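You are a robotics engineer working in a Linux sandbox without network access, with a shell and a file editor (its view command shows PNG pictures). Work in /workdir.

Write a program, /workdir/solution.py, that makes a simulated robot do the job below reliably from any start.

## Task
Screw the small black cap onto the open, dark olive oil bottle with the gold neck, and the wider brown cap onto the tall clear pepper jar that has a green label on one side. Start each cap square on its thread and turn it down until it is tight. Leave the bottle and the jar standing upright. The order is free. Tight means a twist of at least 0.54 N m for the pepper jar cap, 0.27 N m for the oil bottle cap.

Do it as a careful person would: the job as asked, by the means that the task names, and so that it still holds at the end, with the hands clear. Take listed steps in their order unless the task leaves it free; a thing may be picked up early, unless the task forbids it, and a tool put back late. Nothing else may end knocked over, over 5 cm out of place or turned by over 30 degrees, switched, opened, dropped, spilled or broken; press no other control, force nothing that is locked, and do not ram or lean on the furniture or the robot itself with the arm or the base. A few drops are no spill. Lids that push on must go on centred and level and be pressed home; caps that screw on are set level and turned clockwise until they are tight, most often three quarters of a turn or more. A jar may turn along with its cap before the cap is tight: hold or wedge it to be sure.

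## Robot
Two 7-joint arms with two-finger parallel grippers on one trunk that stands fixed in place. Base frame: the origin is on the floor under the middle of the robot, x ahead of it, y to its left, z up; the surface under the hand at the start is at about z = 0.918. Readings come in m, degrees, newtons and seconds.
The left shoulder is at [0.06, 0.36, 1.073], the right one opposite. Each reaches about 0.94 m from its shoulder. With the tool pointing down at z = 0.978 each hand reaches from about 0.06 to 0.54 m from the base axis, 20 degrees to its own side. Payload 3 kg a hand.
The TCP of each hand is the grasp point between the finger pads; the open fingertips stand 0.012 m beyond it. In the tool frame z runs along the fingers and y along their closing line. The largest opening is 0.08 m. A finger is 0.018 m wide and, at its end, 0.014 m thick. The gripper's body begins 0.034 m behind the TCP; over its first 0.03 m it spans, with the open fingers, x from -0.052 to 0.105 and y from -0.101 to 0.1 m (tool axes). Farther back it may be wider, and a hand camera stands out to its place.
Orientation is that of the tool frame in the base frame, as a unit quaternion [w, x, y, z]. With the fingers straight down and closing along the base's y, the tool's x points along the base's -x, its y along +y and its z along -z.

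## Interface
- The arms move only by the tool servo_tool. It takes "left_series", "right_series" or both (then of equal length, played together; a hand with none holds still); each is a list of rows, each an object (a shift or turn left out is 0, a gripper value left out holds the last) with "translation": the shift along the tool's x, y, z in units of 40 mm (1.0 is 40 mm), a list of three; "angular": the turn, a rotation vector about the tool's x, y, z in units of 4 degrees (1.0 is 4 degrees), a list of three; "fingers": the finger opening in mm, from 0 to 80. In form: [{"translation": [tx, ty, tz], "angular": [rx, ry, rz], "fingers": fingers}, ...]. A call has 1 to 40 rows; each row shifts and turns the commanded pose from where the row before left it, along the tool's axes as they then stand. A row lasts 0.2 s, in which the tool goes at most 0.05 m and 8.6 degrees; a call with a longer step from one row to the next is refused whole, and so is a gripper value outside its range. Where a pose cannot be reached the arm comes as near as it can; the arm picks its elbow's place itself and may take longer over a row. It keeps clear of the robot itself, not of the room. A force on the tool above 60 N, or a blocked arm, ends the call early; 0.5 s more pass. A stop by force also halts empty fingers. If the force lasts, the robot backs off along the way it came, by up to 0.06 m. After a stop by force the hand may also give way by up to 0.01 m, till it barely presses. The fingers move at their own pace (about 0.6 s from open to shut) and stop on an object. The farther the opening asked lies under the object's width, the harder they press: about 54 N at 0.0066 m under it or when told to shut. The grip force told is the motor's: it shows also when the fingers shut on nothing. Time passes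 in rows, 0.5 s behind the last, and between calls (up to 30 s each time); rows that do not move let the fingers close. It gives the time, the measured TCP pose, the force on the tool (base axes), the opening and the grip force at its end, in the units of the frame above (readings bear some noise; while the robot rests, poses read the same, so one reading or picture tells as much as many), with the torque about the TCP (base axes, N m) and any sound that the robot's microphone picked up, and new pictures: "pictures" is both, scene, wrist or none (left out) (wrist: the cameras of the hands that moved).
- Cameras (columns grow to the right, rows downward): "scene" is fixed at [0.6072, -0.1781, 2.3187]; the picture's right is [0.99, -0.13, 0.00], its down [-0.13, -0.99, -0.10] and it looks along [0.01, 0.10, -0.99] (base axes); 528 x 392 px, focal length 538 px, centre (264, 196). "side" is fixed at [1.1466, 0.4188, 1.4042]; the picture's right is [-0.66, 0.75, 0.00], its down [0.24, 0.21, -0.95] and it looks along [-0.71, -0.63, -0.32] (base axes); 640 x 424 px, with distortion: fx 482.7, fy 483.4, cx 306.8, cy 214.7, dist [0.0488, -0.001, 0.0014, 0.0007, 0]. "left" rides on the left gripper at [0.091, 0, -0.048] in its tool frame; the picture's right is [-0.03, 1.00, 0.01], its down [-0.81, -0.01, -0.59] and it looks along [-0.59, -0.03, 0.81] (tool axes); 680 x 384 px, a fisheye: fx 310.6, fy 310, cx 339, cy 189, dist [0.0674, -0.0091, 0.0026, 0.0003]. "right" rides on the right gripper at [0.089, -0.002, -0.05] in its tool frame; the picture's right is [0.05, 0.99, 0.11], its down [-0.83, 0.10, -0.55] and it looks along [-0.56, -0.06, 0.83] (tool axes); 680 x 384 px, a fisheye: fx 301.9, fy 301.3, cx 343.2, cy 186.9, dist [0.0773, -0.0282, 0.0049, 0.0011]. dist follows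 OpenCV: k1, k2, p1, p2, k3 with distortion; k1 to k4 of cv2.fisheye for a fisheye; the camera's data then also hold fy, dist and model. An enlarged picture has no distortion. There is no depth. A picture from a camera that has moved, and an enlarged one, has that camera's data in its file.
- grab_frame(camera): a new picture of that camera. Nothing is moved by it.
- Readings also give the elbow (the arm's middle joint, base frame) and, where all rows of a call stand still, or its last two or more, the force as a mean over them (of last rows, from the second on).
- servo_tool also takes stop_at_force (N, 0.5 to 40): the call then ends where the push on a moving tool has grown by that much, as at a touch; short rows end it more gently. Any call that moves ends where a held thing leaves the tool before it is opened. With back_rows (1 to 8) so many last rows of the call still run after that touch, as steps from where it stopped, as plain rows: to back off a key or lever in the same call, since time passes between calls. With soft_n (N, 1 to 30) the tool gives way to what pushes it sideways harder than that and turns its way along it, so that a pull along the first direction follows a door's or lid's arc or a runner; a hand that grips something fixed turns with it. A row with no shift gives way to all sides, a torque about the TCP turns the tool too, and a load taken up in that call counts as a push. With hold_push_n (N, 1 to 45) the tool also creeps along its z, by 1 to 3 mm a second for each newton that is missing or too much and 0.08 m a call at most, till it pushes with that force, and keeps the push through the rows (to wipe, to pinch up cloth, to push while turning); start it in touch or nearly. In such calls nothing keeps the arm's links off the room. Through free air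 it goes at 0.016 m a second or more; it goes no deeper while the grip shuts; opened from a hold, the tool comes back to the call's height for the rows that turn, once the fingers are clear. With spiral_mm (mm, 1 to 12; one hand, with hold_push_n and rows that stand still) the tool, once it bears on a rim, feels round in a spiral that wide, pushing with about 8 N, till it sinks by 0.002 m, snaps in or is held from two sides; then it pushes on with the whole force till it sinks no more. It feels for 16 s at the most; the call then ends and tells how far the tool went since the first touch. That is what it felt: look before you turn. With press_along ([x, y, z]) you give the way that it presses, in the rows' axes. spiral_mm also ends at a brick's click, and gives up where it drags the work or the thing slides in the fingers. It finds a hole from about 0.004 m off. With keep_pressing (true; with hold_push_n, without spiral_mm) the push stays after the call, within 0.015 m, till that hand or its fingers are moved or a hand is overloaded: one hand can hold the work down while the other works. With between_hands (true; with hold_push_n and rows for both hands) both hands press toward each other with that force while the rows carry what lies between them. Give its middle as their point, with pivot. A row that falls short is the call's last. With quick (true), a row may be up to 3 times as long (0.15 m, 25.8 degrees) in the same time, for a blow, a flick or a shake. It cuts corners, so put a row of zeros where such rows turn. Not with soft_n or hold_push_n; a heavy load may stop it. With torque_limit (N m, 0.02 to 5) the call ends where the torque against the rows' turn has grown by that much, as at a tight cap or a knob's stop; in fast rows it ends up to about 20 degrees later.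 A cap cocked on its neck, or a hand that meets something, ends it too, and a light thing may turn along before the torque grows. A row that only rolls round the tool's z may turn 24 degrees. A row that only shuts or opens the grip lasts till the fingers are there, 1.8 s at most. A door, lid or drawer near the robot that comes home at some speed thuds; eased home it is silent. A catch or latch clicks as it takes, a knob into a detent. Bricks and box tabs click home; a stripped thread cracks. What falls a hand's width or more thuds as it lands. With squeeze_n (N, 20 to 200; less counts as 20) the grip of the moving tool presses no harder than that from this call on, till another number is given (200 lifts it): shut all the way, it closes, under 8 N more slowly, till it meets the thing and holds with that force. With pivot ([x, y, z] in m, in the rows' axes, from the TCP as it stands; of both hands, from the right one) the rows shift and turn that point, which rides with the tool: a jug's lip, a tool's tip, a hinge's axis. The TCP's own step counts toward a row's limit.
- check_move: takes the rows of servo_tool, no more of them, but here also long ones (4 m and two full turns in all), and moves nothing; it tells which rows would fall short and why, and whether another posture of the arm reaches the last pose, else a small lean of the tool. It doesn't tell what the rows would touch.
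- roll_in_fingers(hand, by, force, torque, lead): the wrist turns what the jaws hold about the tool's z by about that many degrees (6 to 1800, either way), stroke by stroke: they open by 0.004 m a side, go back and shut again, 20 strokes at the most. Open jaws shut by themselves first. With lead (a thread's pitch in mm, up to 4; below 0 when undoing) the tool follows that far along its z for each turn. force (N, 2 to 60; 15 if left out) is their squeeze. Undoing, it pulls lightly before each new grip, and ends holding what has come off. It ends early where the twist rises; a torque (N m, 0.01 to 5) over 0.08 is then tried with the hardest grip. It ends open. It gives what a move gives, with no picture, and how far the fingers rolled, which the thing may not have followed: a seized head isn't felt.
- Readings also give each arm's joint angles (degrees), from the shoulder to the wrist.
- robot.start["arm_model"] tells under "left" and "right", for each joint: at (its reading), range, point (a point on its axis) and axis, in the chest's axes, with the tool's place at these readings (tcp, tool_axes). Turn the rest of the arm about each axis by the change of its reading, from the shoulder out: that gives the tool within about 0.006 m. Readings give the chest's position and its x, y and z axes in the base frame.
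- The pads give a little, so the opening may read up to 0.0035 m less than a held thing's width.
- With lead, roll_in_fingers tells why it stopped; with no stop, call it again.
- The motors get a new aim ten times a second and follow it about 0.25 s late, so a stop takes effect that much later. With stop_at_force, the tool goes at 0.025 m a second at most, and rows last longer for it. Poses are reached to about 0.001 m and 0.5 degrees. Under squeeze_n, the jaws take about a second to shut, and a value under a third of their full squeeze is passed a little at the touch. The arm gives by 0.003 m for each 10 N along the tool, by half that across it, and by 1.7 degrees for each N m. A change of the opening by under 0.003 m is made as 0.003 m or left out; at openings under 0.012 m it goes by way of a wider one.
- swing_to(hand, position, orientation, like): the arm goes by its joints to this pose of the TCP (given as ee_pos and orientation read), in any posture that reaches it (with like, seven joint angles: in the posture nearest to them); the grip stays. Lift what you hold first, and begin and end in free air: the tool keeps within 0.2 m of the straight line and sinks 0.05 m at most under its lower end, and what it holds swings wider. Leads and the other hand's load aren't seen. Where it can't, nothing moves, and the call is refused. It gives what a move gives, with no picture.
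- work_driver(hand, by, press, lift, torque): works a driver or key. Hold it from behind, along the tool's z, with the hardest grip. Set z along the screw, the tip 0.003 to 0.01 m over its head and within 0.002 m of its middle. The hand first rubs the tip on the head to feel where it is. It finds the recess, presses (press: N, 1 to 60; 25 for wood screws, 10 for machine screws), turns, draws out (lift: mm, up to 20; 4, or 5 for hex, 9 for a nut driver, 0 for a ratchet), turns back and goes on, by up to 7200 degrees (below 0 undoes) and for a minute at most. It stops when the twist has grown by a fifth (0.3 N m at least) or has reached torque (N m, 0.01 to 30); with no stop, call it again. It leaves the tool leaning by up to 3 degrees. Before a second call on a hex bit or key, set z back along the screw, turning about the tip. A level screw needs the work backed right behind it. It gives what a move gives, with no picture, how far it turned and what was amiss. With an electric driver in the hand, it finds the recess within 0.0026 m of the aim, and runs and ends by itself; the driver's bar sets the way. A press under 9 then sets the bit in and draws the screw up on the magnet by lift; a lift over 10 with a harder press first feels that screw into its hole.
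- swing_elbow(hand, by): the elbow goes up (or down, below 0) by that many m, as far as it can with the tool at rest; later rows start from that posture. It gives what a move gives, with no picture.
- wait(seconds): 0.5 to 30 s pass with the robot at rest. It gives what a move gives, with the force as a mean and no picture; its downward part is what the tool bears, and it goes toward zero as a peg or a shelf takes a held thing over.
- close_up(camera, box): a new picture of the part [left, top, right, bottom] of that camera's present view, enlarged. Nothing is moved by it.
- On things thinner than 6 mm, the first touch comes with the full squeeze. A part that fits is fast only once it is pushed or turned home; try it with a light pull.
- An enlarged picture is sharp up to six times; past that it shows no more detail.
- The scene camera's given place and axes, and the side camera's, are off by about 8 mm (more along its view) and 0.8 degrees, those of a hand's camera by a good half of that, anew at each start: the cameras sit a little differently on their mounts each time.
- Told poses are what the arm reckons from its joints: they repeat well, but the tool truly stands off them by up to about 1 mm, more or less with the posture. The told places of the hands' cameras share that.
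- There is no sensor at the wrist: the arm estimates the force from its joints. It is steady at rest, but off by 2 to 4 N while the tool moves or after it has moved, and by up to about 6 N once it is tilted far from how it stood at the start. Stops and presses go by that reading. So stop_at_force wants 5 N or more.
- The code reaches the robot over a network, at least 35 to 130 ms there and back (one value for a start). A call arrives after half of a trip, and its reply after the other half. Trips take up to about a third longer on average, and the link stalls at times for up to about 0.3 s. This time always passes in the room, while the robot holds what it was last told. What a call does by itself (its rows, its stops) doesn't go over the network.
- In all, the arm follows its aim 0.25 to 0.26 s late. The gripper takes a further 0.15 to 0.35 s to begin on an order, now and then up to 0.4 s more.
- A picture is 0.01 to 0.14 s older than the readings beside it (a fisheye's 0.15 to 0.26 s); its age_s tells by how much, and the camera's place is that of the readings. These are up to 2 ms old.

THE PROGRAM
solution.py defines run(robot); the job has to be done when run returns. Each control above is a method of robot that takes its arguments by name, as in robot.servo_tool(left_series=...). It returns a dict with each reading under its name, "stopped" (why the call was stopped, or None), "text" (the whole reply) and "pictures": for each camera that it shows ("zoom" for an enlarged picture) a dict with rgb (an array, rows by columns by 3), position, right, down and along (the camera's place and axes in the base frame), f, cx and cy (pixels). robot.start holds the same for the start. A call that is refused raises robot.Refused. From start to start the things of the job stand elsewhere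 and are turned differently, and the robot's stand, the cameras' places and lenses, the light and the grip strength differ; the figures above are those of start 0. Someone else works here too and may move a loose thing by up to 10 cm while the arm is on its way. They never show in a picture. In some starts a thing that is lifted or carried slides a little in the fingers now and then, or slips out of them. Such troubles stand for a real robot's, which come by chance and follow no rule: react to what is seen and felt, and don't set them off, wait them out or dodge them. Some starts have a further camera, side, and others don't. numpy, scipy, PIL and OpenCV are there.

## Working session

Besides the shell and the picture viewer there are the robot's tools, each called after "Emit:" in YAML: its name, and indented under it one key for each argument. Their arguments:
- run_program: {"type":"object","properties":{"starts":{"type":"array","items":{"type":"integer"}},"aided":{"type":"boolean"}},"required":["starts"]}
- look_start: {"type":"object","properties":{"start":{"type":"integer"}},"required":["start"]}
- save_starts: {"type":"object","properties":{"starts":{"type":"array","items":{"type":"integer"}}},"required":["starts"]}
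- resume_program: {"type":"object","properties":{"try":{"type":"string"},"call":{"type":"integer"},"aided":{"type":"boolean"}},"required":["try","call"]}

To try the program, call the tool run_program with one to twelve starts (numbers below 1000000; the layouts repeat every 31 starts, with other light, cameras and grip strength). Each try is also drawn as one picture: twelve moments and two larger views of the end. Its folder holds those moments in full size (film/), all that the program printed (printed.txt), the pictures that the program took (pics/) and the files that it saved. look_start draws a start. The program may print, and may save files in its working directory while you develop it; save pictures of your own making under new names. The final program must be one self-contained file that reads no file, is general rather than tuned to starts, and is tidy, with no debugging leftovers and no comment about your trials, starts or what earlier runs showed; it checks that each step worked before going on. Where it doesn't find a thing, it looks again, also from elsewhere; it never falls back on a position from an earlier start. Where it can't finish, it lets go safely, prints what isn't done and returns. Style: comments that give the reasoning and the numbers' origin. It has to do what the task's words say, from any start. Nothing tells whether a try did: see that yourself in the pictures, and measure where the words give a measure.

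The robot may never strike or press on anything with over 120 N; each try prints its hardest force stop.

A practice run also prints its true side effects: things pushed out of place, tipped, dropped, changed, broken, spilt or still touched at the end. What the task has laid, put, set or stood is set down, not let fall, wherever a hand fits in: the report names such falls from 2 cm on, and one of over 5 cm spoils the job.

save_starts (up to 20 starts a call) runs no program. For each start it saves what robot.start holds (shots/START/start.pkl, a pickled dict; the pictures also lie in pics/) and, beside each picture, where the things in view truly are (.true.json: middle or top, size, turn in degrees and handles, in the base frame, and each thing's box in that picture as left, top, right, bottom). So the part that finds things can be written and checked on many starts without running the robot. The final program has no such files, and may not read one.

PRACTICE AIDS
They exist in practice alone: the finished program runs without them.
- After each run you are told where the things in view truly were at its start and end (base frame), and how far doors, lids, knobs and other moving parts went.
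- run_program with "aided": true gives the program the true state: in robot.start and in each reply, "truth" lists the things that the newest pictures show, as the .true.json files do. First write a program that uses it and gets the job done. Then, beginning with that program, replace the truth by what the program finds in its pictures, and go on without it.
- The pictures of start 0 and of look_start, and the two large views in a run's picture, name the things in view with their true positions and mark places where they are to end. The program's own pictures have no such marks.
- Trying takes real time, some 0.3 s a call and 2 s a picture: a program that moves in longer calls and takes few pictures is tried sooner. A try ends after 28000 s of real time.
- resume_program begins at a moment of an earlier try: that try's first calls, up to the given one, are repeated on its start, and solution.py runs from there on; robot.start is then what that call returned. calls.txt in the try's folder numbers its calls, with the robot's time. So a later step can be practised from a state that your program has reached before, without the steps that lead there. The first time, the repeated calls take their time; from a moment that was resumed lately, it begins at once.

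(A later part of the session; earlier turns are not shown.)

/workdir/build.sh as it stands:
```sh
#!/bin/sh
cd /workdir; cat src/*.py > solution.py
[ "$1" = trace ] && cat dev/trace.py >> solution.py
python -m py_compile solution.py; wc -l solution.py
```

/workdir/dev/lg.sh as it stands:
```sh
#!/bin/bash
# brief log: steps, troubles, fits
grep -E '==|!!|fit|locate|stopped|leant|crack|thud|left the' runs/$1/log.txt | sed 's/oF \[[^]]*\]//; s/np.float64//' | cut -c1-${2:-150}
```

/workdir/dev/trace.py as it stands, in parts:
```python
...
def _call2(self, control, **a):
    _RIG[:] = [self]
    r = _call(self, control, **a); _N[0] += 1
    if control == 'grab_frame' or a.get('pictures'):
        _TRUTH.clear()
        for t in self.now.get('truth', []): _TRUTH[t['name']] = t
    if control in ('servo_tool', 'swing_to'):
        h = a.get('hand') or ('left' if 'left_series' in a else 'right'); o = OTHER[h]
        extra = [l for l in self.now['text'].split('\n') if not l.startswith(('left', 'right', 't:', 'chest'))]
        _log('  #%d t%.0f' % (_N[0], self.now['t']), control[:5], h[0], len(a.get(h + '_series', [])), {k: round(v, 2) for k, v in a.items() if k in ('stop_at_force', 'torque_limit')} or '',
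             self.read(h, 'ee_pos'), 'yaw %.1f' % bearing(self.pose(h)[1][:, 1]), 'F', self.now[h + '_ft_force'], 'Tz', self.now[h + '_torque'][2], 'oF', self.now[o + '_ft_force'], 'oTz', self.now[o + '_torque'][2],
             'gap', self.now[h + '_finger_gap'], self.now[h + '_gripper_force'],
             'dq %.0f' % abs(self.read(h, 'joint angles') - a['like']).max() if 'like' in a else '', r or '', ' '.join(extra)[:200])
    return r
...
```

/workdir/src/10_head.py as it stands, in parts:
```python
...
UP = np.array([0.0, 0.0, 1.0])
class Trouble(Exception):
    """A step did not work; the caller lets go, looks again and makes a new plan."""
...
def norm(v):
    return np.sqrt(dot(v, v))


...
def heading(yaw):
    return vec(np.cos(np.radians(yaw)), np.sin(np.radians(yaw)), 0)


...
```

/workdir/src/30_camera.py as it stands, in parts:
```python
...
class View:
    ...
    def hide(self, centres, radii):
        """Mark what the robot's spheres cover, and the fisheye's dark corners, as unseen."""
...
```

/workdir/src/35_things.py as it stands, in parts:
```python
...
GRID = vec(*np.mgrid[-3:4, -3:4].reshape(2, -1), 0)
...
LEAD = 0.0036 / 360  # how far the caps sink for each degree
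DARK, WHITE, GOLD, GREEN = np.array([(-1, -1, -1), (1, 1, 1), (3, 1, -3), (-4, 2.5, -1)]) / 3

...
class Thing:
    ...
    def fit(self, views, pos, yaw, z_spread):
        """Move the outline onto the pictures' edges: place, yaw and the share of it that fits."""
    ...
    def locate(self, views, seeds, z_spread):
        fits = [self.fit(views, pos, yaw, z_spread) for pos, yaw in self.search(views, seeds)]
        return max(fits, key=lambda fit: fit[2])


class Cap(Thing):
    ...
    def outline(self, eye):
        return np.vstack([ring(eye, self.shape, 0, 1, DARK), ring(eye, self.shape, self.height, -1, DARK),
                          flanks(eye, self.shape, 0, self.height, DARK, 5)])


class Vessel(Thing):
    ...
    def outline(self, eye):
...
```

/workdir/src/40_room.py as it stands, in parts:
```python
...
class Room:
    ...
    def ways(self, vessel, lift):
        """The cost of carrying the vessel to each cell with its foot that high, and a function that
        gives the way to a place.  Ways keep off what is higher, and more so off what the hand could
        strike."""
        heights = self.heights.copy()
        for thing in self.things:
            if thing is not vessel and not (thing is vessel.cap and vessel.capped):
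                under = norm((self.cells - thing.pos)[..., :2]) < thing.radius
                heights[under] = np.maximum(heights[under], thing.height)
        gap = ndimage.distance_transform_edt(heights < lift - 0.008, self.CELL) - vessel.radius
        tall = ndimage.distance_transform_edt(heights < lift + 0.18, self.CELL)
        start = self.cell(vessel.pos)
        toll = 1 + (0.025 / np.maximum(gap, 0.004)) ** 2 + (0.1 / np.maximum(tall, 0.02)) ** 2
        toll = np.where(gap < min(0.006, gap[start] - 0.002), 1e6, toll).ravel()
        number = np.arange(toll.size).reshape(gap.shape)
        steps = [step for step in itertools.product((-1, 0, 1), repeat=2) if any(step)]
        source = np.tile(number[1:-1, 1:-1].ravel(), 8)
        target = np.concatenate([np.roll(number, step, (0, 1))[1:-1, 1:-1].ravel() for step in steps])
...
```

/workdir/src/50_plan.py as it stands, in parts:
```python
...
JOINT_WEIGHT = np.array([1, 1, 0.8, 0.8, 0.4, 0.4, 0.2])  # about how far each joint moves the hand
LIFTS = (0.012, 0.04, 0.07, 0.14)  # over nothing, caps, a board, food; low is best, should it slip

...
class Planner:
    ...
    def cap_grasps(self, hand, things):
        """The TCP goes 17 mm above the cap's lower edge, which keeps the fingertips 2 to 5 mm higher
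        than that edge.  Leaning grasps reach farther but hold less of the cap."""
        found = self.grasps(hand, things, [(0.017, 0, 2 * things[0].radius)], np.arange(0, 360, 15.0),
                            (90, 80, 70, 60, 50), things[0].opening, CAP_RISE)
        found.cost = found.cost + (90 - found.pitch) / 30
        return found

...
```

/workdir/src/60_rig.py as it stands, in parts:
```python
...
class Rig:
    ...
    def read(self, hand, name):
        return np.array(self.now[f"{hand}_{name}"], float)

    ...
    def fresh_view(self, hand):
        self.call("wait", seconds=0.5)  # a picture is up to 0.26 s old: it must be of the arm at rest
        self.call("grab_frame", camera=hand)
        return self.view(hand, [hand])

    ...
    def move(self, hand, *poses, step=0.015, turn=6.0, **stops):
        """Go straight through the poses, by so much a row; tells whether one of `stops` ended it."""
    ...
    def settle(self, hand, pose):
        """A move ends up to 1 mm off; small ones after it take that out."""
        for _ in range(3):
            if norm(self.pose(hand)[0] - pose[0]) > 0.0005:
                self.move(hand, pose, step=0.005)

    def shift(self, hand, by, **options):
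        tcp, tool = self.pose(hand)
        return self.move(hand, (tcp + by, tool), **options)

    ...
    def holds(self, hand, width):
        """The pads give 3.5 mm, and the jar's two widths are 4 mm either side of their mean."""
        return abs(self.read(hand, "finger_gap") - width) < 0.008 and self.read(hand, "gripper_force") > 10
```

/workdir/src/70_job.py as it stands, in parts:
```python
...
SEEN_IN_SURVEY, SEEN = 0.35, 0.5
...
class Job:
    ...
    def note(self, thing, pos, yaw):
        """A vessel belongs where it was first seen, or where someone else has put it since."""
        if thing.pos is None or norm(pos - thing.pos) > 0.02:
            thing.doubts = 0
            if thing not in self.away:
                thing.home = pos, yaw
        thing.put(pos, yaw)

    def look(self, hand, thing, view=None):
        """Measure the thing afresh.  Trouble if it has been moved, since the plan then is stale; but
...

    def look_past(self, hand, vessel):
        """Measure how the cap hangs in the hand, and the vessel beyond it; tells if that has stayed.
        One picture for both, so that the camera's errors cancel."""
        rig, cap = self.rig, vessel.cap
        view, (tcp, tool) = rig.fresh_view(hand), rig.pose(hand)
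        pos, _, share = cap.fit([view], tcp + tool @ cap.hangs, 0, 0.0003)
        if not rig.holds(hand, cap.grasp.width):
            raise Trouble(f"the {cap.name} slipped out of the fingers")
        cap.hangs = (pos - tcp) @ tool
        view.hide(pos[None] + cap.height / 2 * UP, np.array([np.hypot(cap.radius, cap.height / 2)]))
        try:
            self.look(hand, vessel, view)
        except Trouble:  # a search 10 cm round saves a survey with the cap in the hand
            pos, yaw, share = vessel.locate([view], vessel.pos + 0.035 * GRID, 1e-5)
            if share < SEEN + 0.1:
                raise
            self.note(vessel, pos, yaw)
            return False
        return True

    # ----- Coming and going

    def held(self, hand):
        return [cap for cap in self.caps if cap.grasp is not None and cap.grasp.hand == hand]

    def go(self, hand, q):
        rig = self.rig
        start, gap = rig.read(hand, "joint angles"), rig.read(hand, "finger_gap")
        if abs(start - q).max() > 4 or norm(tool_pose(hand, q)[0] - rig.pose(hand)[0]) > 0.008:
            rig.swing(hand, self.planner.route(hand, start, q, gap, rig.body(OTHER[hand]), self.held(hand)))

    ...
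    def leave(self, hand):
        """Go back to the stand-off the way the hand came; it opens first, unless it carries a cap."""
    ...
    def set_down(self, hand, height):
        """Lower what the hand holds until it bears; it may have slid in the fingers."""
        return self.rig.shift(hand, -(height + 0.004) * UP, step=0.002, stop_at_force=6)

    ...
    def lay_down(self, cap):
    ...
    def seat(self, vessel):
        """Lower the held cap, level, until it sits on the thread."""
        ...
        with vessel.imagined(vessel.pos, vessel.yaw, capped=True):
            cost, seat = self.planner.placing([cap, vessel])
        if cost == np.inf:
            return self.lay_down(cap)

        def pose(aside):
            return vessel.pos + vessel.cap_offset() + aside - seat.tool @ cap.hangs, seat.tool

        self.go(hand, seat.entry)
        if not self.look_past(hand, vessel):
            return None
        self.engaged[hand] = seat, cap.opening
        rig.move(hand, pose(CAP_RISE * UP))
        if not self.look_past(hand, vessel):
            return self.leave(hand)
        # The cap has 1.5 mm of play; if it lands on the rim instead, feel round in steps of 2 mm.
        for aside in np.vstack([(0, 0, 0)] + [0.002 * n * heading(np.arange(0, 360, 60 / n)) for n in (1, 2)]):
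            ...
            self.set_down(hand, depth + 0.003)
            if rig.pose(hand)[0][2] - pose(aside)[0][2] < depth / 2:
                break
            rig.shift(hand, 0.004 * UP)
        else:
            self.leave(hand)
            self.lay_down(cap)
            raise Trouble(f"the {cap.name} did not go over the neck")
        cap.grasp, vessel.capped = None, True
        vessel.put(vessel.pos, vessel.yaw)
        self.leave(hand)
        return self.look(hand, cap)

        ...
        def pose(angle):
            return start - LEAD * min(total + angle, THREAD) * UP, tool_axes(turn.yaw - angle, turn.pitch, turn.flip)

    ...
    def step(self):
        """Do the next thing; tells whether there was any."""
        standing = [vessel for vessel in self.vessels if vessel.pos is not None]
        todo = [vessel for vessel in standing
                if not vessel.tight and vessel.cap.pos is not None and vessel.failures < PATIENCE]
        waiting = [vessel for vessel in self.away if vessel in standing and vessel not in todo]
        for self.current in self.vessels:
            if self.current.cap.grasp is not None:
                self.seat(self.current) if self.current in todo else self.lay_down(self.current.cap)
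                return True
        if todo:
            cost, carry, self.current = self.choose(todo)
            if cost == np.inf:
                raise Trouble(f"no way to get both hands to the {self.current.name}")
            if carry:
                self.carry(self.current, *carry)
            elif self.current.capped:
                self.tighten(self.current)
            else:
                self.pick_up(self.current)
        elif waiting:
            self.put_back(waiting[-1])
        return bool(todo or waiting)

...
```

View /workdir/out/a.png

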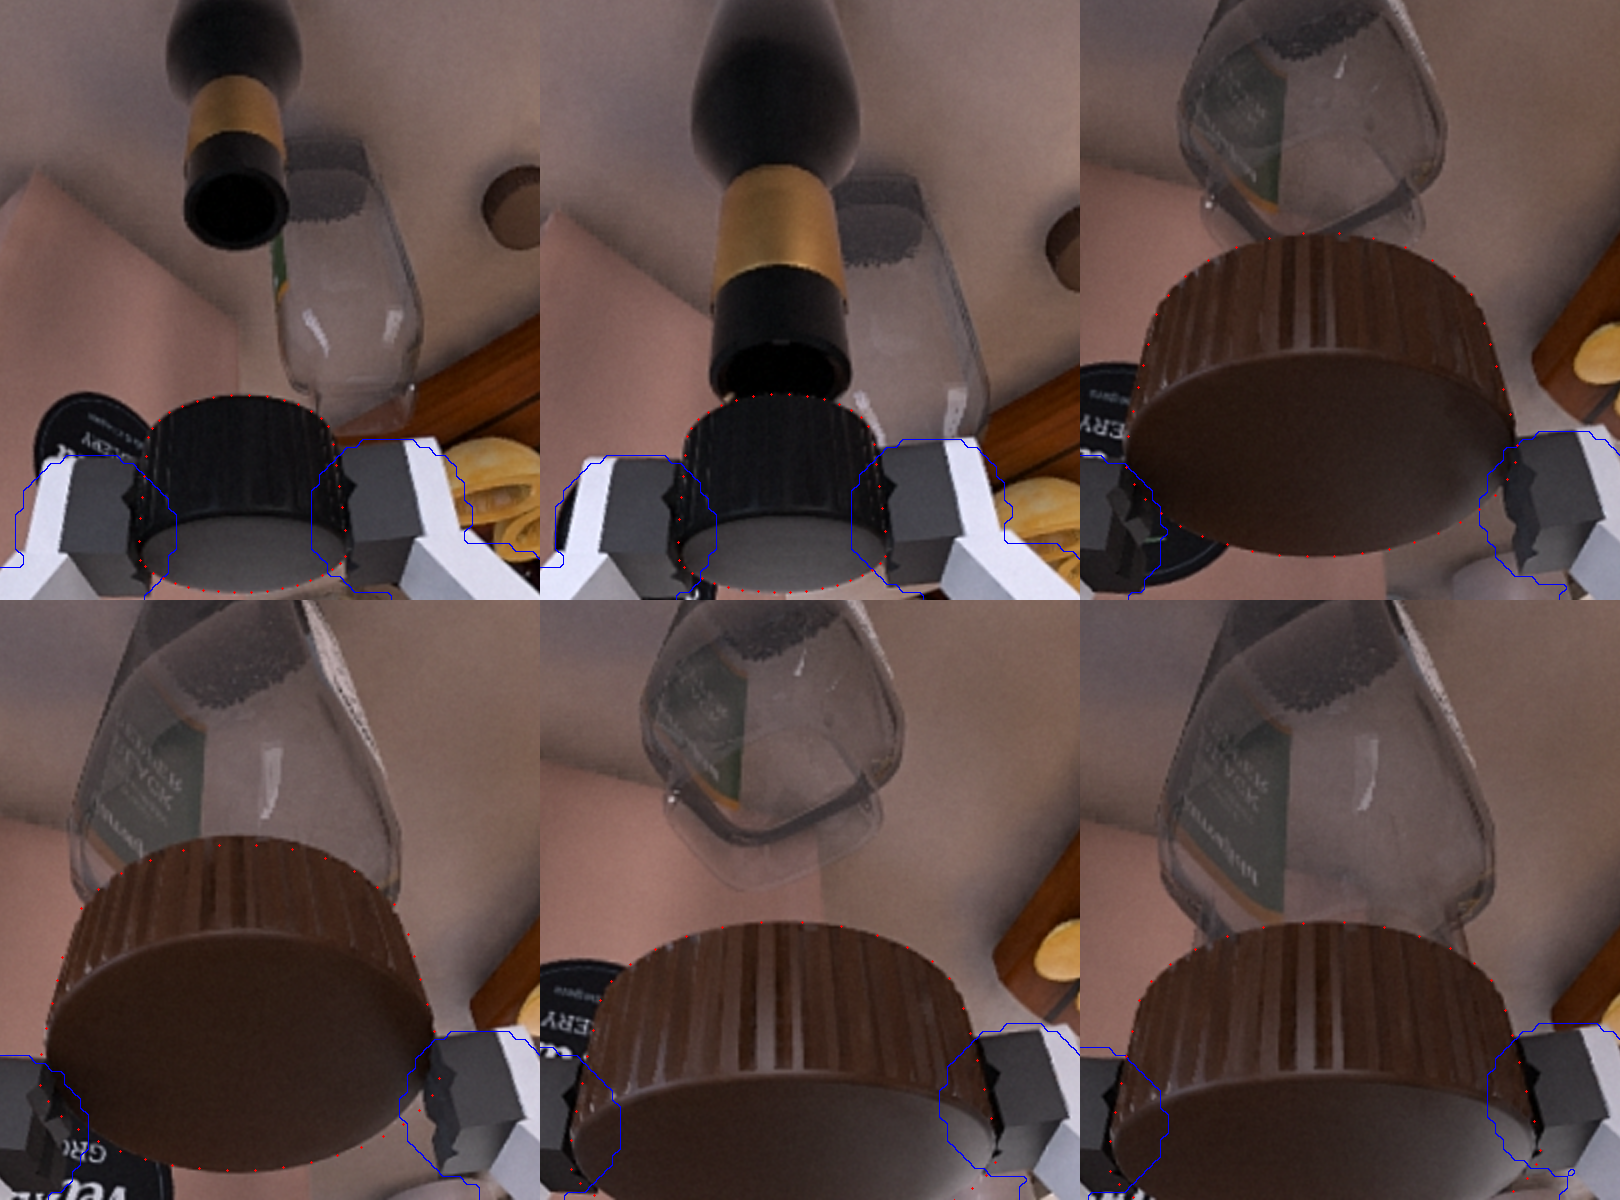

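```bash
cd /workdir && export OMP_NUM_THREADS=1 OPENBLAS_NUM_THREADS=1 && python - <<'E'
p='src/70_job.py'; s=open(p).read()
a=s.index('    def look_past('); b=s.index('    # ----- Coming and going')
s=s[:a]+'''    def look_at_load(self, hand, cap):
        """Measure how the cap hangs in the hand; gives the picture, with the cap hidden in it."""
        rig = self.rig
        view, (tcp, tool) = rig.fresh_view(hand), rig.pose(hand)
        if not rig.holds(hand, cap.grasp.width):
            raise Trouble(f"the {cap.name} slipped out of the fingers")
        # It may have slid down by most of its height.  In one picture a small slide looks like a
        # shift toward the camera, which is much less likely: a millimetre of that counts as 0.06
        # of the outline.  If in doubt, it has not slid.
        before = tcp + tool @ cap.hangs
        fits = [cap.fit([view], before - drop * UP, 0, 0.003 if drop else 0.0003)
                for drop in np.arange(0, cap.height, 0.004)]
        scores = [share - 60 * norm((pos - before)[:2]) for pos, _, share in fits]
        pos = fits[np.argmax(scores) if max(scores) > scores[0] + 0.1 else 0][0]
        cap.hangs = (pos - tcp) @ tool
        view.hide(pos[None] + cap.height / 2 * UP, np.array([np.hypot(cap.radius, cap.height / 2)]))
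        return view

    def look_past(self, hand, vessel):
        """Measure the held cap and the vessel beyond it; tells whether that has stayed in place.
        One picture serves for both, so that the camera's errors cancel."""
        view = self.look_at_load(hand, vessel.cap)
        try:
            self.look(hand, vessel, view)
        except Trouble:  # a search 10 cm round saves a survey with the cap in the hand
            pos, yaw, share = vessel.locate([view], vessel.pos + 0.035 * GRID, 1e-5)
            if share < SEEN + 0.1:
                raise
            self.note(vessel, pos, yaw)
            return False
        return True

'''+s[b:]
a=s.index('        self.go(hand, seat.entry)'); b=s.index('        cap.grasp, vessel.capped = None, True')
s=s[:a]+'''        def over_neck():
            return rig.pose(hand)[0][2] < pose(depth / 2 * UP)[0][2]

        self.go(hand, seat.entry)
        if not self.look_past(hand, vessel):
            return None
        self.engaged[hand] = seat, cap.opening
        rig.move(hand, pose((depth + SLIDE + 0.005) * UP))
        if not self.look_past(hand, vessel):
            return self.leave(hand)
        # The cap has 1.5 mm of play; if it lands on the rim instead, feel round in steps of 2 mm,
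        # first along the camera's view, which is measured worst.
        asides = [0.002 * n * heading(seat.yaw + angle + back) for n in (1, 2)
                  for angle in np.arange(0, 180, 60 / n) for back in (0, 180)]
        for aside in [np.zeros(3)] + asides:
            above = pose(aside + (depth + 0.003) * UP)
            if not rig.move(hand, above, step=0.004, stop_at_force=6):
                rig.settle(hand, above)
                self.set_down(hand, depth + 0.003)
            if not over_neck():
                self.look_at_load(hand, cap)
            if over_neck():
                break
            rig.shift(hand, 0.004 * UP)
        else:
            self.leave(hand)
            self.lay_down(cap)
            raise Trouble(f"the {cap.name} did not go over the neck")
'''+s[b:]
s=s.replace('''                self.seat(self.current) if self.current in todo else self.lay_down(self.current.cap)
''','''                if self.current in todo:
                    self.seat(self.current)
                else:
                    self.lay_down(self.current.cap)
''')
open(p,'w').write(s)
p='src/50_plan.py'; s=open(p).read()
s=s.replace('''LIFTS = (0.012, 0.04, 0.07, 0.14)  # over nothing, caps, a board, food; low is best, should it slip''','''LIFTS = SLIDE + np.array([0.005, 0.03, 0.055, 0.13])  # over nothing, caps, a board, food''')
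s=s.replace('''        """The TCP goes 17 mm above the cap's lower edge, which keeps the fingertips 2 to 5 mm higher
        than that edge.  Leaning grasps reach farther but hold less of the cap."""''','''        """The fingertips (12 mm beyond the TCP, 9 mm to each side) stay 2.5 mm above the cap's lower
        edge.  Leaning grasps reach farther but hold less of the cap."""''')
s=s.replace('''[(0.017, 0, 2 * things[0].radius)]''','''[(0.016, 0, 2 * things[0].radius)]''')
s=s.replace('''        found.cost = found.cost + (90 - found.pitch) / 30
''','''        found.offset[:, 2] = abs(found.tool[:, 2]) @ (0.009, 0, 0.012) + 0.0025
        found.cost = found.cost + (90 - found.pitch) / 30
''')
open(p,'w').write(s)
p='src/35_things.py'; s=open(p).read()
s=s.replace('''DARK, WHITE''','''SLIDE = 0.022  # room that is left under a load, in case it slides: the length of a finger's pad
DARK, WHITE''',1)
open(p,'w').write(s)
p='src/40_room.py'; s=open(p).read()
s=s.replace("heights < lift - 0.008,","heights < lift - SLIDE,")
open(p,'w').write(s)
E
cat dev/t9.py dev/t13.py; ls out | tr '\n' ' '
```

```text
exec(open('/workdir/dev/lib.py').read())
NAMES={'oil bottle':'olive oil bottle','pepper jar':'pepper jar','black cap':'oil bottle cap','brown cap':'pepper jar cap'}
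for s in eval(sys.argv[1]):
    V=calibrated(s); P=np.load(f'out/pts{s}.npy'); T=truth(s); t=time.time()
    for r in pickle.load(open(glob.glob(f'/workdir/runs/01[45]_start{s}/survey.pkl')[0],'rb')):
        for x in r.get('truth',[]): T[x['name']]=x
    z0=T['olive oil bottle']['foot_top_z'][0]
    txt=f'{s:2d} '
    b,j=Bottle(),Jar(); things=[b,j,b.cap,j.cap]
    for th in things:
        pos,yaw,share=th.locate(V,seeds_for(th,P,0.915),0.01); th.pos,th.yaw=pos,yaw; n=NAMES[th.name]
        if n in T:
            e=(pos-np.r_[T[n]['centre'][:2],z0])*1000; txt+='| %5.1f %5.1f %5.1f '%tuple(e)+('yaw %5.1f '%wrap(yaw-T[n]['yaw']) if isinstance(th,Jar) else '')
        else: txt+='| %5.3f %5.3f %5.1f '%(pos[0],pos[1],(pos[2]-z0)*1000)
        txt+='s%.2f '%share
    counter=np.mean([t.pos[2] for t in things])
    for th in things: th.pos[2]=counter
    room=Room(V,P,counter,things)
    print(txt,'%.1f'%(time.time()-t),flush=True)
    pickle.dump(room,open(f'out/room{s}.pkl','wb'))
exec(open('/workdir/dev/lib.py').read())
def g(o): return '%s y%.0f p%.0f f%d h%.3f c%.1f'%(o.hand[0],wrap(o.yaw),o.pitch,o.flip,o.offset[2],o.cost)
def mv(v,c,carry):
    gr,way,lift=carry; v.put(way[-1],v.yaw+gr.turn); return f' MOVE {v.name[:3]} {c:.1f} {way[-1][:2].round(2)} l{lift} [{g(gr)}]'
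for s in eval(sys.argv[1]):
    room=pickle.load(open(f'out/room{s}.pkl','rb')); P=Planner(room); t=time.time(); vs=room.things[:2]
    for v in vs: v.home=(v.pos,v.yaw)
    txt=f'{s:2d}'; away=[]
    plans=sorted([(*P.fetching(v),v) for v in vs],key=lambda p:p[0])
    for k,(c,carry,v) in enumerate(plans):
        if k:
            c,carry=P.fetching(v)
            if away:
                a=away[0]
                with a.imagined(*a.home,True): c2,carry2=P.fetching(v)
                if c2<c+1: c,carry=c2,carry2; away=[]; txt+=mv(a,*P.returning(a))
        if c==np.inf: txt+=' FAIL '+v.name; continue
        if carry: txt+=mv(v,c,carry); away.append(v)
        c2,ps=P.capping(v); v.capped=True; v.put(v.pos,v.yaw); c,(ho,tu)=P.tightening(v); v.tight=True
        txt+=f' <{v.name[:3]} cap {c2:.1f}{ps[0].hand[0]}{ps[0].pitch} | {c:.1f} {ho.hand[0]}{wrap(ho.yaw):.0f} p{tu.pitch} {tu.stroke:.0f}>'
    for a in away[::-1]:
        c,carry=P.returning(a); txt+=mv(a,c,carry) if c<np.inf else ' NOBACK'
    print(txt,'%.0fs'%(time.time()-t),flush=True)
1.txt 2.txt a.png b.png j.txt mounts.pkl orbit_mounts.pkl pts0.npy pts1.npy pts10.npy pts11.npy pts12.npy pts14.npy pts17.npy pts18.npy pts19.npy pts2.npy pts20.npy pts21.npy pts22.npy pts24.npy pts25.npy pts27.npy pts29.npy pts3.npy pts4.npy pts5.npy pts6.npy pts7.npy pts8.npy pts9.npy room0.pkl room1.pkl room10.pkl room11.pkl room12.pkl room14.pkl room17.pkl room18.pkl room19.pkl room2.pkl room20.pkl room21.pkl room22.pkl room24.pkl room25.pkl room27.pkl room29.pkl room3.pkl room4.pkl room5.pkl room6.pkl room7.pkl room8.pkl room9.pkl things0.pkl things1.pkl things10.pkl things11.pkl things12.pkl things14.pkl things17.pkl things18.pkl things19.pkl things2.pkl things20.pkl things21.pkl things22.pkl things24.pkl things25.pkl things27.pkl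 things29.pkl things3.pkl things4.pkl things5.pkl things6.pkl things7.pkl things8.pkl things9.pkl 
```

```bash
cd /workdir && sed -i "s/'dq %.0f' % abs(self.read(h, 'joint angles') - a\['like'\]).max() if 'like' in a else '', r or ''/'dq %.0f' % abs(self.read(h, 'joint angles') - a['like']).max() if 'like' in a else '', self.read(h, 'joint angles').round().tolist() if r and 'blocked' in r else '', r or ''/" dev/trace.py && ./build.sh trace
```

```text
1633 solution.py
```

Emit:
run_program:
  starts: [9,2,0,6]
  aided: true

```text
start 9: the program ran to its end; ended at 950 s after 337 calls; force stops 2, the hardest at 60 N; side effects: oil bottle was pushed out of place; picture: runs/024_start9/film.png
truly, at the start (base frame, m): olive oil bottle middle [0.494, -0.048, 1.036], turned 112.0 degrees; pepper jar middle [0.575, -0.154, 1.013], turned 46.0 degrees; vinegar bottle cap middle [0.514, -0.312, 1.176], turned -164.0 degrees; paper bag middle [0.525, -0.307, 1.048]; vinegar bottle middle [0.514, -0.312, 1.049], turned -164.0 degrees; paper towel roll middle [0.473, -0.54, 1.089], turned 180.0 degrees; salt jar clasp middle [0.687, 0.392, 1.001], turned to 0.0 degrees (shut 0.0, open 100.0); salt jar lid middle [0.724, 0.372, 0.995], turned to -0.0 degrees (shut 0.0, open 125.0); paper towel stand middle [0.473, -0.539, 1.097], turned -150.0 degrees; oil bottle cap middle [0.618, 0.016, 0.924], turned -132.0 degrees; salt jar middle [0.725, 0.371, 0.952], turned -118.0 degrees; squash end middle [0.816, -0.256, 0.965], turned -174.0 degrees; pepper jar cap middle [0.698, -0.023, 0.927], turned -153.0 degrees
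truly, at the end (base frame, m): olive oil bottle middle [0.541, -0.134, 1.036], turned -147.0 degrees; pepper jar middle [0.595, -0.173, 1.013], turned 45.0 degrees; vinegar bottle cap middle [0.514, -0.312, 1.176], turned -164.0 degrees; paper towel roll middle [0.473, -0.54, 1.089], turned 180.0 degrees; oil bottle cap middle [0.538, -0.139, 1.154], turned -58.0 degrees; paper bag middle [0.525, -0.307, 1.048]; vinegar bottle middle [0.514, -0.312, 1.049], turned -164.0 degrees
truly, parts that move: salt jar clasp turns from 0 (shut) to 100 (open) degrees: 0 at the start, 0 to 0 on the way, 0 at the end; salt jar lid turns from 0 (shut) to 125 (open) degrees: -0 at the start, -0 to -0 on the way, -0 at the end; food cupboard right door turns from 0 (shut) to 105 (open) degrees: 0 at the start, 0 to 0 on the way, 0 at the end; mixer speed dial turns from 0 (shut) to 120 (open) degrees: 0 at the start, 0 to 0 on the way, 0 at the end
Looking again, since the black cap is not where it should be.
Looking again, since the oil bottle is not where it should be.
stroke: total 2 twist -0.13 stopped True snug False
Looking again, since the right arm was stopped: stopped in row 1 (right hand): the held thing left the tool; the commanded pose is now the measured one.
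stroke: total 66 twist -0.07 stopped True snug False
stroke: total 80 twist 0.04 stopped False snug True
stroke: total 200 twist -0.01 stopped False snug False
stroke: total 320 twist -0.01 stopped False snug False
stroke: total 440 twist -0.01 stopped False snug False
stroke: total 560 twist 0.00 stopped False snug False
stroke: total 680 twist -0.00 stopped False snug False
stroke: total 800 twist 0.02 stopped False snug False
stroke: total 920 twist 0.01 stopped False snug False
stroke: total 1040 twist 0.01 stopped False snug False
Looking again, since the black cap does not get tight.
Looking again, since the oil bottle is not where it should be.
The pepper jar is not to be seen standing on the counter.
The pepper jar is not to be seen standing on the counter.
Looking again, since no way to get both hands to the oil bottle.
Not done: the black cap is not tight on the oil bottle; the brown cap is not tight on the pepper jar
calls 337 real 1167

start 2: the program ran to its end; ended at 414 s after 213 calls; force stops 0; side effects: none; picture: runs/024_start2/film.png
truly, at the start (base frame, m): olive oil bottle middle [0.452, -0.061, 1.029], turned 130.0 degrees; pepper jar middle [0.603, -0.095, 1.006], turned -32.0 degrees; vinegar bottle cap middle [0.588, -0.303, 1.168], turned -156.0 degrees; paper bag middle [0.599, -0.296, 1.04]; vinegar bottle middle [0.588, -0.302, 1.042], turned -156.0 degrees; paper towel roll middle [0.491, -0.62, 1.085], turned -160.0 degrees
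truly, at the end (base frame, m): olive oil bottle middle [0.453, -0.061, 1.029], turned 129.0 degrees; pepper jar middle [0.603, -0.094, 1.006], turned -33.0 degrees; vinegar bottle cap middle [0.588, -0.303, 1.168], turned -156.0 degrees; paper towel roll middle [0.491, -0.62, 1.085], turned -160.0 degrees
truly, parts that move: salt jar clasp turns from 0 (shut) to 100 (open) degrees: 0 at the start, 0 to 0 on the way, 0 at the end; salt jar lid turns from 0 (shut) to 125 (open) degrees: -0 at the start, -0 to -0 on the way, -0 at the end
stroke: total 120 twist 0.13 stopped False snug False
stroke: total 240 twist 0.06 stopped False snug False
stroke: total 272 twist 0.11 stopped True snug False
stroke: total 274 twist 0.73 stopped False snug True
The black cap is tight on the oil bottle: 0.73 N m after 274 degrees.
Looking again, since the pepper jar is not where it should be.
stroke: total 100 twist -0.03 stopped False snug False
stroke: total 200 twist 0.06 stopped False snug False
stroke: total 271 twist 0.05 stopped True snug False
stroke: total 274 twist 1.62 stopped False snug True
The brown cap is tight on the pepper jar: 1.62 N m after 274 degrees.
calls 213 real 493

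start 0: the program ran to its end; ended at 507 s after 268 calls; force stops 0; side effects: none; picture: runs/024_start0/film.png
truly, at the start (base frame, m): olive oil bottle middle [0.527, -0.195, 1.04], turned 125.0 degrees; pepper jar middle [0.792, -0.124, 1.017], turned 151.0 degrees; vinegar bottle cap middle [0.646, -0.301, 1.179], turned -153.0 degrees; paper bag middle [0.657, -0.294, 1.051]; vinegar bottle middle [0.646, -0.301, 1.053], turned -153.0 degrees; oil bottle cap middle [0.668, 0.094, 0.928], turned -32.0 degrees; salt jar clasp middle [0.723, 0.36, 1.004], turned to 0.0 degrees (shut 0.0, open 100.0); salt jar lid middle [0.753, 0.39, 0.999], turned to -0.0 degrees (shut 0.0, open 125.0)
truly, at the end (base frame, m): olive oil bottle middle [0.526, -0.195, 1.04], turned 124.0 degrees; pepper jar middle [0.794, -0.12, 1.017], turned 150.0 degrees; oil bottle cap middle [0.526, -0.195, 1.155], turned -48.0 degrees; vinegar bottle cap middle [0.646, -0.301, 1.179], turned -153.0 degrees
truly, parts that move: salt jar clasp turns from 0 (shut) to 100 (open) degrees: 0 at the start, 0 to 0 on the way, 0 at the end; salt jar lid turns from 0 (shut) to 125 (open) degrees: -0 at the start, -0 to -0 on the way, -0 at the end
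stroke: total 60 twist 0.05 stopped False snug False
stroke: total 120 twist 0.03 stopped False snug False
stroke: total 180 twist 0.02 stopped False snug False
stroke: total 240 twist 0.06 stopped False snug False
stroke: total 272 twist 0.16 stopped True snug False
stroke: total 273 twist 0.56 stopped False snug True
The black cap is tight on the oil bottle: 0.56 N m after 273 degrees.
Looking again, since the pepper jar is not where it should be.
stroke: total 120 twist 0.08 stopped False snug False
stroke: total 240 twist 0.16 stopped False snug False
stroke: total 263 twist 0.27 stopped True snug False
stroke: total 274 twist 1.32 stopped False snug True
The brown cap is tight on the pepper jar: 1.32 N m after 274 degrees.
calls 268 real 662

start 6: the program ran to its end; ended at 470 s after 263 calls; force stops 0; side effects: none; picture: runs/024_start6/film.png
truly, at the start (base frame, m): olive oil bottle middle [0.471, -0.044, 1.039], turned -28.0 degrees; pepper jar middle [0.593, -0.141, 1.016], turned -112.0 degrees; vinegar bottle cap middle [0.522, -0.276, 1.178], turned -157.0 degrees; paper bag middle [0.533, -0.27, 1.05]; vinegar bottle middle [0.522, -0.276, 1.052], turned -157.0 degrees; paper towel roll middle [0.496, -0.489, 1.092], turned -158.0 degrees; paper towel stand middle [0.497, -0.489, 1.101], turned -128.0 degrees
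truly, at the end (base frame, m): olive oil bottle middle [0.471, -0.044, 1.039], turned -29.0 degrees; pepper jar middle [0.593, -0.14, 1.016], turned -113.0 degrees; vinegar bottle cap middle [0.522, -0.276, 1.178], turned -157.0 degrees; paper towel roll middle [0.496, -0.489, 1.092], turned -158.0 degrees; paper bag middle [0.533, -0.27, 1.05]
truly, parts that move: salt jar lid turns from 0 (shut) to 125 (open) degrees: -0 at the start, -0 to -0 on the way, -0 at the end; salt jar clasp turns from 0 (shut) to 100 (open) degrees: 0 at the start, 0 to 0 on the way, 0 at the end
stroke: total 120 twist -0.05 stopped False snug False
stroke: total 240 twist 0.10 stopped False snug False
stroke: total 271 twist 0.10 stopped True snug False
stroke: total 275 twist 0.64 stopped False snug True
The black cap is tight on the oil bottle: 0.64 N m after 275 degrees.
Looking again, since the pepper jar is not where it should be.
stroke: total 20 twist -0.03 stopped False snug False
stroke: total 40 twist 0.02 stopped False snug False
stroke: total 60 twist -0.11 stopped False snug False
stroke: total 80 twist -0.03 stopped False snug False
stroke: total 100 twist -0.02 stopped False snug False
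stroke: total 120 twist -0.13 stopped False snug False
stroke: total 140 twist -0.06 stopped False snug False
stroke: total 160 twist -0.09 stopped False snug False
stroke: total 180 twist 0.05 stopped False snug False
stroke: total 200 twist -0.01 stopped False snug False
stroke: total 221 twist 0.00 stopped False snug False
stroke: total 241 twist -0.01 stopped False snug False
stroke: total 260 twist 0.07 stopped False snug False
stroke: total 270 twist 0.06 stopped True snug False
stroke: total 272 twist 1.39 stopped False snug True
The brown cap is tight on the pepper jar: 1.39 N m after 272 degrees.
calls 263 real 599
```

```bash
cd /workdir && dev/lg.sh 024_start9 165 | grep -v -E 'pads|20 \[' | head -48
```

```text
   0 == SURVEY [ 0.52  0.2   1.48 15.   60.  ]
  75 locate oil bottle [ 0.4934 -0.0478  0.9155] yaw 0.0 share 0.74 ERR [-0.6  0.2  0.5] yaw -112.0 tilt 0
  77 locate black cap [0.618  0.0158 0.9141] yaw 0.0 share 0.79 
  90 locate pepper jar [ 0.5744 -0.1548  0.9147] yaw 46.1 share 0.66 ERR [-0.6 -0.8 -0.3] yaw 0.1 tilt 0
  92 locate brown cap [ 0.6983 -0.023   0.9142] yaw 0.0 share 0.80 
  97 == TAKE black cap [l y165 p90 f-1 h0.015 c0.9 ] 0.054400000000000004
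 122 fit black cap 1 [0.6176 0.0156 0.9144] moved [-0.3 -0.2 -0. ] yaw 0.0 share 0.90 ERR [-0.4 -0.4 -0.6] yaw 132.0 tilt 0
 124 fit black cap 1 [0.6177 0.0153 0.9144] moved [ 0.1 -0.3 -0. ] yaw 0.0 share 0.90 ERR [-0.3 -0.7 -0.6] yaw 132.0 tilt 0
 129 == SEAT oil bottle
 139 fit black cap 1 [ 0.4949 -0.0472  1.2263] moved [ 0.5 -0.7  0. ] yaw 0.0 share 0.75 ERR [ 0.9 -1.2 -0.7] yaw 177.0 tilt 0
 139 fit black cap 1 [ 0.4953 -0.0478  1.2258] moved [ 0.9 -1.3  3.4] yaw 0.0 share 0.75 ERR [ 1.3 -1.8 -1.2] yaw 177.0 tilt 0
 139 fit black cap 1 [ 0.4967 -0.0487  1.2175] moved [ 2.3 -2.2 -0.8] yaw 0.0 share 0.21 ERR [ 2.7 -2.7 -9.5] yaw 177.0 tilt 0
 139 fit black cap 1 [ 0.4969 -0.049   1.2128] moved [ 2.5 -2.5 -1.5] yaw 0.0 share 0.31 ERR [  2.9  -3.  -14.2] yaw 177.0 tilt 0
 139 fit black cap 1 [ 0.4931 -0.0457  1.2148] moved [-1.4  0.8  4.4] yaw 0.0 share 0.31 ERR [ -0.9   0.3 -12.2] yaw 177.0 tilt 0
 139 fit oil bottle 1 [ 0.4934 -0.0478  0.9144] moved [-0.1 -0.1  0. ] yaw 0.0 share 0.70 ERR [-0.6  0.2 -0.6] yaw -112.0 tilt 0
 143 fit black cap 1 [ 0.493  -0.049   1.1845] moved [ 0.  -0.1  0. ] yaw 0.0 share 0.74 ERR [ 1.  -1.  -0.5] yaw 178.0 tilt 0
 144 fit black cap 1 [ 0.4934 -0.0496  1.1839] moved [ 0.5 -0.7  3.4] yaw 0.0 share 0.75 ERR [ 1.4 -1.6 -1.1] yaw 178.0 tilt 0
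 144 fit black cap 1 [ 0.4938 -0.0502  1.1834] moved [ 0.9 -1.2  6.9] yaw 0.0 share 0.75 ERR [ 1.8 -2.2 -1.6] yaw 178.0 tilt 0
 144 fit black cap 1 [ 0.4992 -0.0553  1.1686] moved [ 6.2 -6.4 -3.9] yaw 0.0 share 0.31 ERR [  7.2  -7.3 -16.4] yaw 178.0 tilt 0
 144 fit black cap 1 [ 0.4947 -0.0509  1.1709] moved [ 1.7 -2.   2.5] yaw 0.0 share 0.29 ERR [  2.7  -2.9 -14.1] yaw 178.0 tilt 0
 144 fit oil bottle 1 [ 0.4934 -0.0476  0.9144] moved [-0.1  0.2  0. ] yaw 0.0 share 0.73 ERR [-0.6  0.4 -0.6] yaw -112.0 tilt 0
 149   #42 t105 servo l 10 {'stop_at_force': 6} [ 0.4926 -0.0477  1.1713] yaw 29.6 F [0.7, 0.9, -2.0] Tz -0.08  oTz -0.06 gap 0.0302 46.2   stopped in row 5 (left ha
 151 fit black cap 1 [ 0.4927 -0.0478  1.1572] moved [ 0.2 -0.2  0.1] yaw 0.0 share 0.50 ERR [ 0.7 -0.8 -0.8] yaw 178.0 tilt 0
 151 fit black cap 1 [ 0.4919 -0.0468  1.1583] moved [-0.5  0.9  5.2] yaw 0.0 share 0.50 ERR [-0.1  0.2  0.3] yaw 178.0 tilt 0
 151 fit black cap 1 [ 0.4924 -0.0442  1.1464] moved [-0.1  3.5 -2.7] yaw 0.0 share 0.51 ERR [  0.4   2.8 -11.6] yaw 178.0 tilt 0
 151 fit black cap 1 [ 0.4917 -0.0459  1.1455] moved [-0.7  1.7  0.4] yaw 0.0 share 0.44 ERR [ -0.3   1.1 -12.5] yaw 178.0 tilt 0
 152 fit black cap 1 [ 0.4919 -0.046   1.1454] moved [-0.5  1.6  4.3] yaw 0.0 share 0.44 ERR [ -0.1   1.  -12.6] yaw 178.0 tilt 0
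 156   #49 t112 servo l 10 {'stop_at_force': 6} [ 0.4916 -0.0446  1.1714] yaw 30.1 F [-0.1, 1.0, -1.0] Tz -0.03  oTz -0.27 gap 0.0302 46.6   stopped in row 5 (left h
 158 fit black cap 1 [ 0.4923 -0.0455  1.1574] moved [0. 0. 0.] yaw 0.0 share 0.00 ERR [ 0.3 -1.5 -0.6] yaw 177.0 tilt 0
 158 fit black cap 1 [ 0.4933 -0.0464  1.1501] moved [ 0.9 -0.8 -3.3] yaw 0.0 share 0.17 ERR [ 1.3 -2.4 -7.9] yaw 177.0 tilt 0
 158 fit black cap 1 [ 0.4927 -0.0459  1.1444] moved [ 0.4 -0.4 -5. ] yaw 0.0 share 0.47 ERR [  0.7  -1.9 -13.6] yaw 177.0 tilt 0
 158 fit black cap 1 [ 0.493  -0.0462  1.1442] moved [ 0.7 -0.6 -1.3] yaw 0.0 share 0.50 ERR [  1.   -2.2 -13.8] yaw 177.0 tilt 0
 158 fit black cap 1 [ 0.4932 -0.0464  1.1439] moved [ 0.9 -0.8  2.5] yaw 0.0 share 0.50 ERR [  1.2  -2.4 -14.1] yaw 177.0 tilt 0
 163 fit black cap 1 [ 0.4923 -0.0443  1.1449] moved [-1.   3.2  0. ] yaw 0.0 share 0.40 ERR [ 6.3 -7.3 -2.1] yaw 159.0 tilt 0
 163 !! TROUBLE the black cap is not where it should be
 163 == WITHDRAW
 165 == SURVEY [ 0.52  0.2   1.48 15.   60.  ]
 210 locate oil bottle [ 0.4883 -0.0395  0.9146] yaw 0.0 share 0.58 ERR [-1.7  1.5 -0.4] yaw -110.0 tilt 0
 211 locate black cap [0.8741 0.1859 0.9168] yaw 0.0 share 0.39 ERR [ 388.1  222.9 -230.2] yaw 159.0 tilt 0
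 217 locate pepper jar [ 0.5744 -0.1544  0.9144] yaw 45.9 share 0.67 ERR [-0.6 -0.4 -0.6] yaw -0.1 tilt 0
 218 locate brown cap [ 0.6983 -0.0229  0.9137] yaw 0.0 share 0.80 
 219 == TIGHTEN oil bottle
 219 == TAKE oil bottle [l y-75 p5 f1 h0.135 c0.3 ] 0.08
 238 fit oil bottle 1 [ 0.4893 -0.04    0.9144] moved [ 1.  -0.5 -0. ] yaw 0.0 share 0.45 ERR [-0.7  1.  -0.6] yaw -110.0 tilt 0
 238 !! TROUBLE the oil bottle is not where it should be
 238 == WITHDRAW
 241 == SURVEY [ 0.52  0.2   1.48 15.   60.  ]
 290 locate oil bottle [ 0.4877 -0.0392  0.9143] yaw 0.0 share 0.61 ERR [-2.3  1.8 -0.7] yaw -110.0 tilt 0
```

```bash
cd /workdir && for s in 2 0 6; do dev/lg.sh 024_start$s 150 | grep -v -E 'pads|20 \[|locate' | grep -B4 -A7 '!!'; echo; done
```

```text
 275 == TIGHTEN pepper jar
 275 == TAKE pepper jar [l y-122 p5 f1 h0.130 c0.7 ] 0.08
 281 fit pepper jar 1 [ 0.6035 -0.0937  0.9057] moved [-0.1  2.5  0. ] yaw 328.4 share 0.60 ERR [ 0.5  0.3 -2.3] yaw 0.4 tilt 0
 283 fit pepper jar 1 [ 0.6035 -0.0935  0.9057] moved [-0.   0.2  0. ] yaw 332.3 share 0.42 ERR [ 0.5  0.5 -2.3] yaw 4.3 tilt 0
 283 !! TROUBLE the pepper jar is not where it should be
 283 == WITHDRAW
 289 == SURVEY [ 0.52  0.2   1.48 15.   60.  ]
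 348 == TIGHTEN pepper jar
 348 == TAKE pepper jar [l y-122 p5 f1 h0.130 c0.5 ] 0.08
 373 fit pepper jar 1 [ 0.6036 -0.0932  0.9071] moved [-0.3  0.8  0. ] yaw 328.4 share 0.77 ERR [ 0.6  0.8 -0.9] yaw 0.4 tilt 0
 376 fit pepper jar 1 [ 0.6033 -0.0942  0.9071] moved [-0.3 -1.1  0. ] yaw 328.5 share 0.73 ERR [ 0.3 -0.2 -0.9] yaw 0.5 tilt 0
 380 == TAKE brown cap [r y-60 p80 f-1 h0.016 c1.2 100.0] 0.08

 281 fit oil bottle 1 [ 0.525  -0.1946  0.9184] moved [-1.   0.7 -0. ] yaw 0.0 share 0.82 ERR [-1.   0.4  0.4] yaw -124.0 tilt 0
 286 == CARRY pepper jar [l y-29 p30 f1 h0.187 c0.6 ] [0.59   0.09   0.9184] 0.027
 286 == TAKE pepper jar [l y-29 p30 f1 h0.187 c0.6 ] 0.08
 297 fit pepper jar 1 [ 0.7898 -0.1224  0.9184] moved [-3.8 -0.  -0. ] yaw 150.3 share 0.48 ERR [-2.2  1.6  0.4] yaw -0.7 tilt 0
 297 !! TROUBLE the pepper jar is not where it should be
 297 == WITHDRAW
 301 == SURVEY [ 0.52  0.2   1.48 15.   60.  ]
 373 == CARRY pepper jar [r y-29 p30 f1 h0.187 c0.6 ] [0.51   0.14   0.9182] 0.027
 373 == TAKE pepper jar [r y-29 p30 f1 h0.187 c0.6 ] 0.08
 403 fit pepper jar 1 [ 0.7893 -0.122   0.9182] moved [-2.8  0.5 -0. ] yaw 150.2 share 0.59 ERR [-2.7  2.   0.2] yaw -0.8 tilt 0
 405 fit pepper jar 1 [ 0.7908 -0.1223  0.9182] moved [ 1.5 -0.2  0. ] yaw 150.4 share 0.55 ERR [-1.2  1.7  0.2] yaw -0.6 tilt 0
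 429   #148 t322 servo r 16 {'stop_at_force': 6} [0.5092 0.1398 1.1064] yaw 61.0 F [0.2, 1.9, 1.6] Tz -0.12  oTz -0.35 gap 0.047 53.9   stopped in row

 317 fit brown cap 1 [ 0.594  -0.1411  1.0959] moved [ 1.2 -0.2 -0. ] yaw 0.0 share 0.84 ERR [ 0.  -0.1 -1.1] yaw 102.0 tilt 0
 318 == TIGHTEN pepper jar
 318 == TAKE pepper jar [l y-112 p5 f1 h0.130 c0.6 ] 0.08
 324 fit pepper jar 1 [ 0.5941 -0.14    0.9169] moved [ 1.2  0.9 -0. ] yaw 249.1 share 0.49 ERR [ 0.1  1.  -1.1] yaw 1.1 tilt 0
 324 !! TROUBLE the pepper jar is not where it should be
 324 == WITHDRAW
 329 == SURVEY [ 0.52  0.2   1.48 15.   60.  ]
 391 == TIGHTEN pepper jar
 391 == TAKE pepper jar [l y-112 p15 f1 h0.105 c2.0 ] 0.08
 412 fit pepper jar 1 [ 0.5942 -0.1404  0.9175] moved [0.5 1.4 0. ] yaw 248.5 share 0.60 ERR [ 0.2  0.6 -0.5] yaw 0.5 tilt 0
 415 fit pepper jar 1 [ 0.5944 -0.1389  0.9175] moved [0.2 1.5 0. ] yaw 249.9 share 0.62 ERR [ 0.4  2.1 -0.5] yaw 1.9 tilt 0
 420 == TAKE brown cap [r y-75 p70 f1 h0.017 c4.9 20.0] 0.08
```

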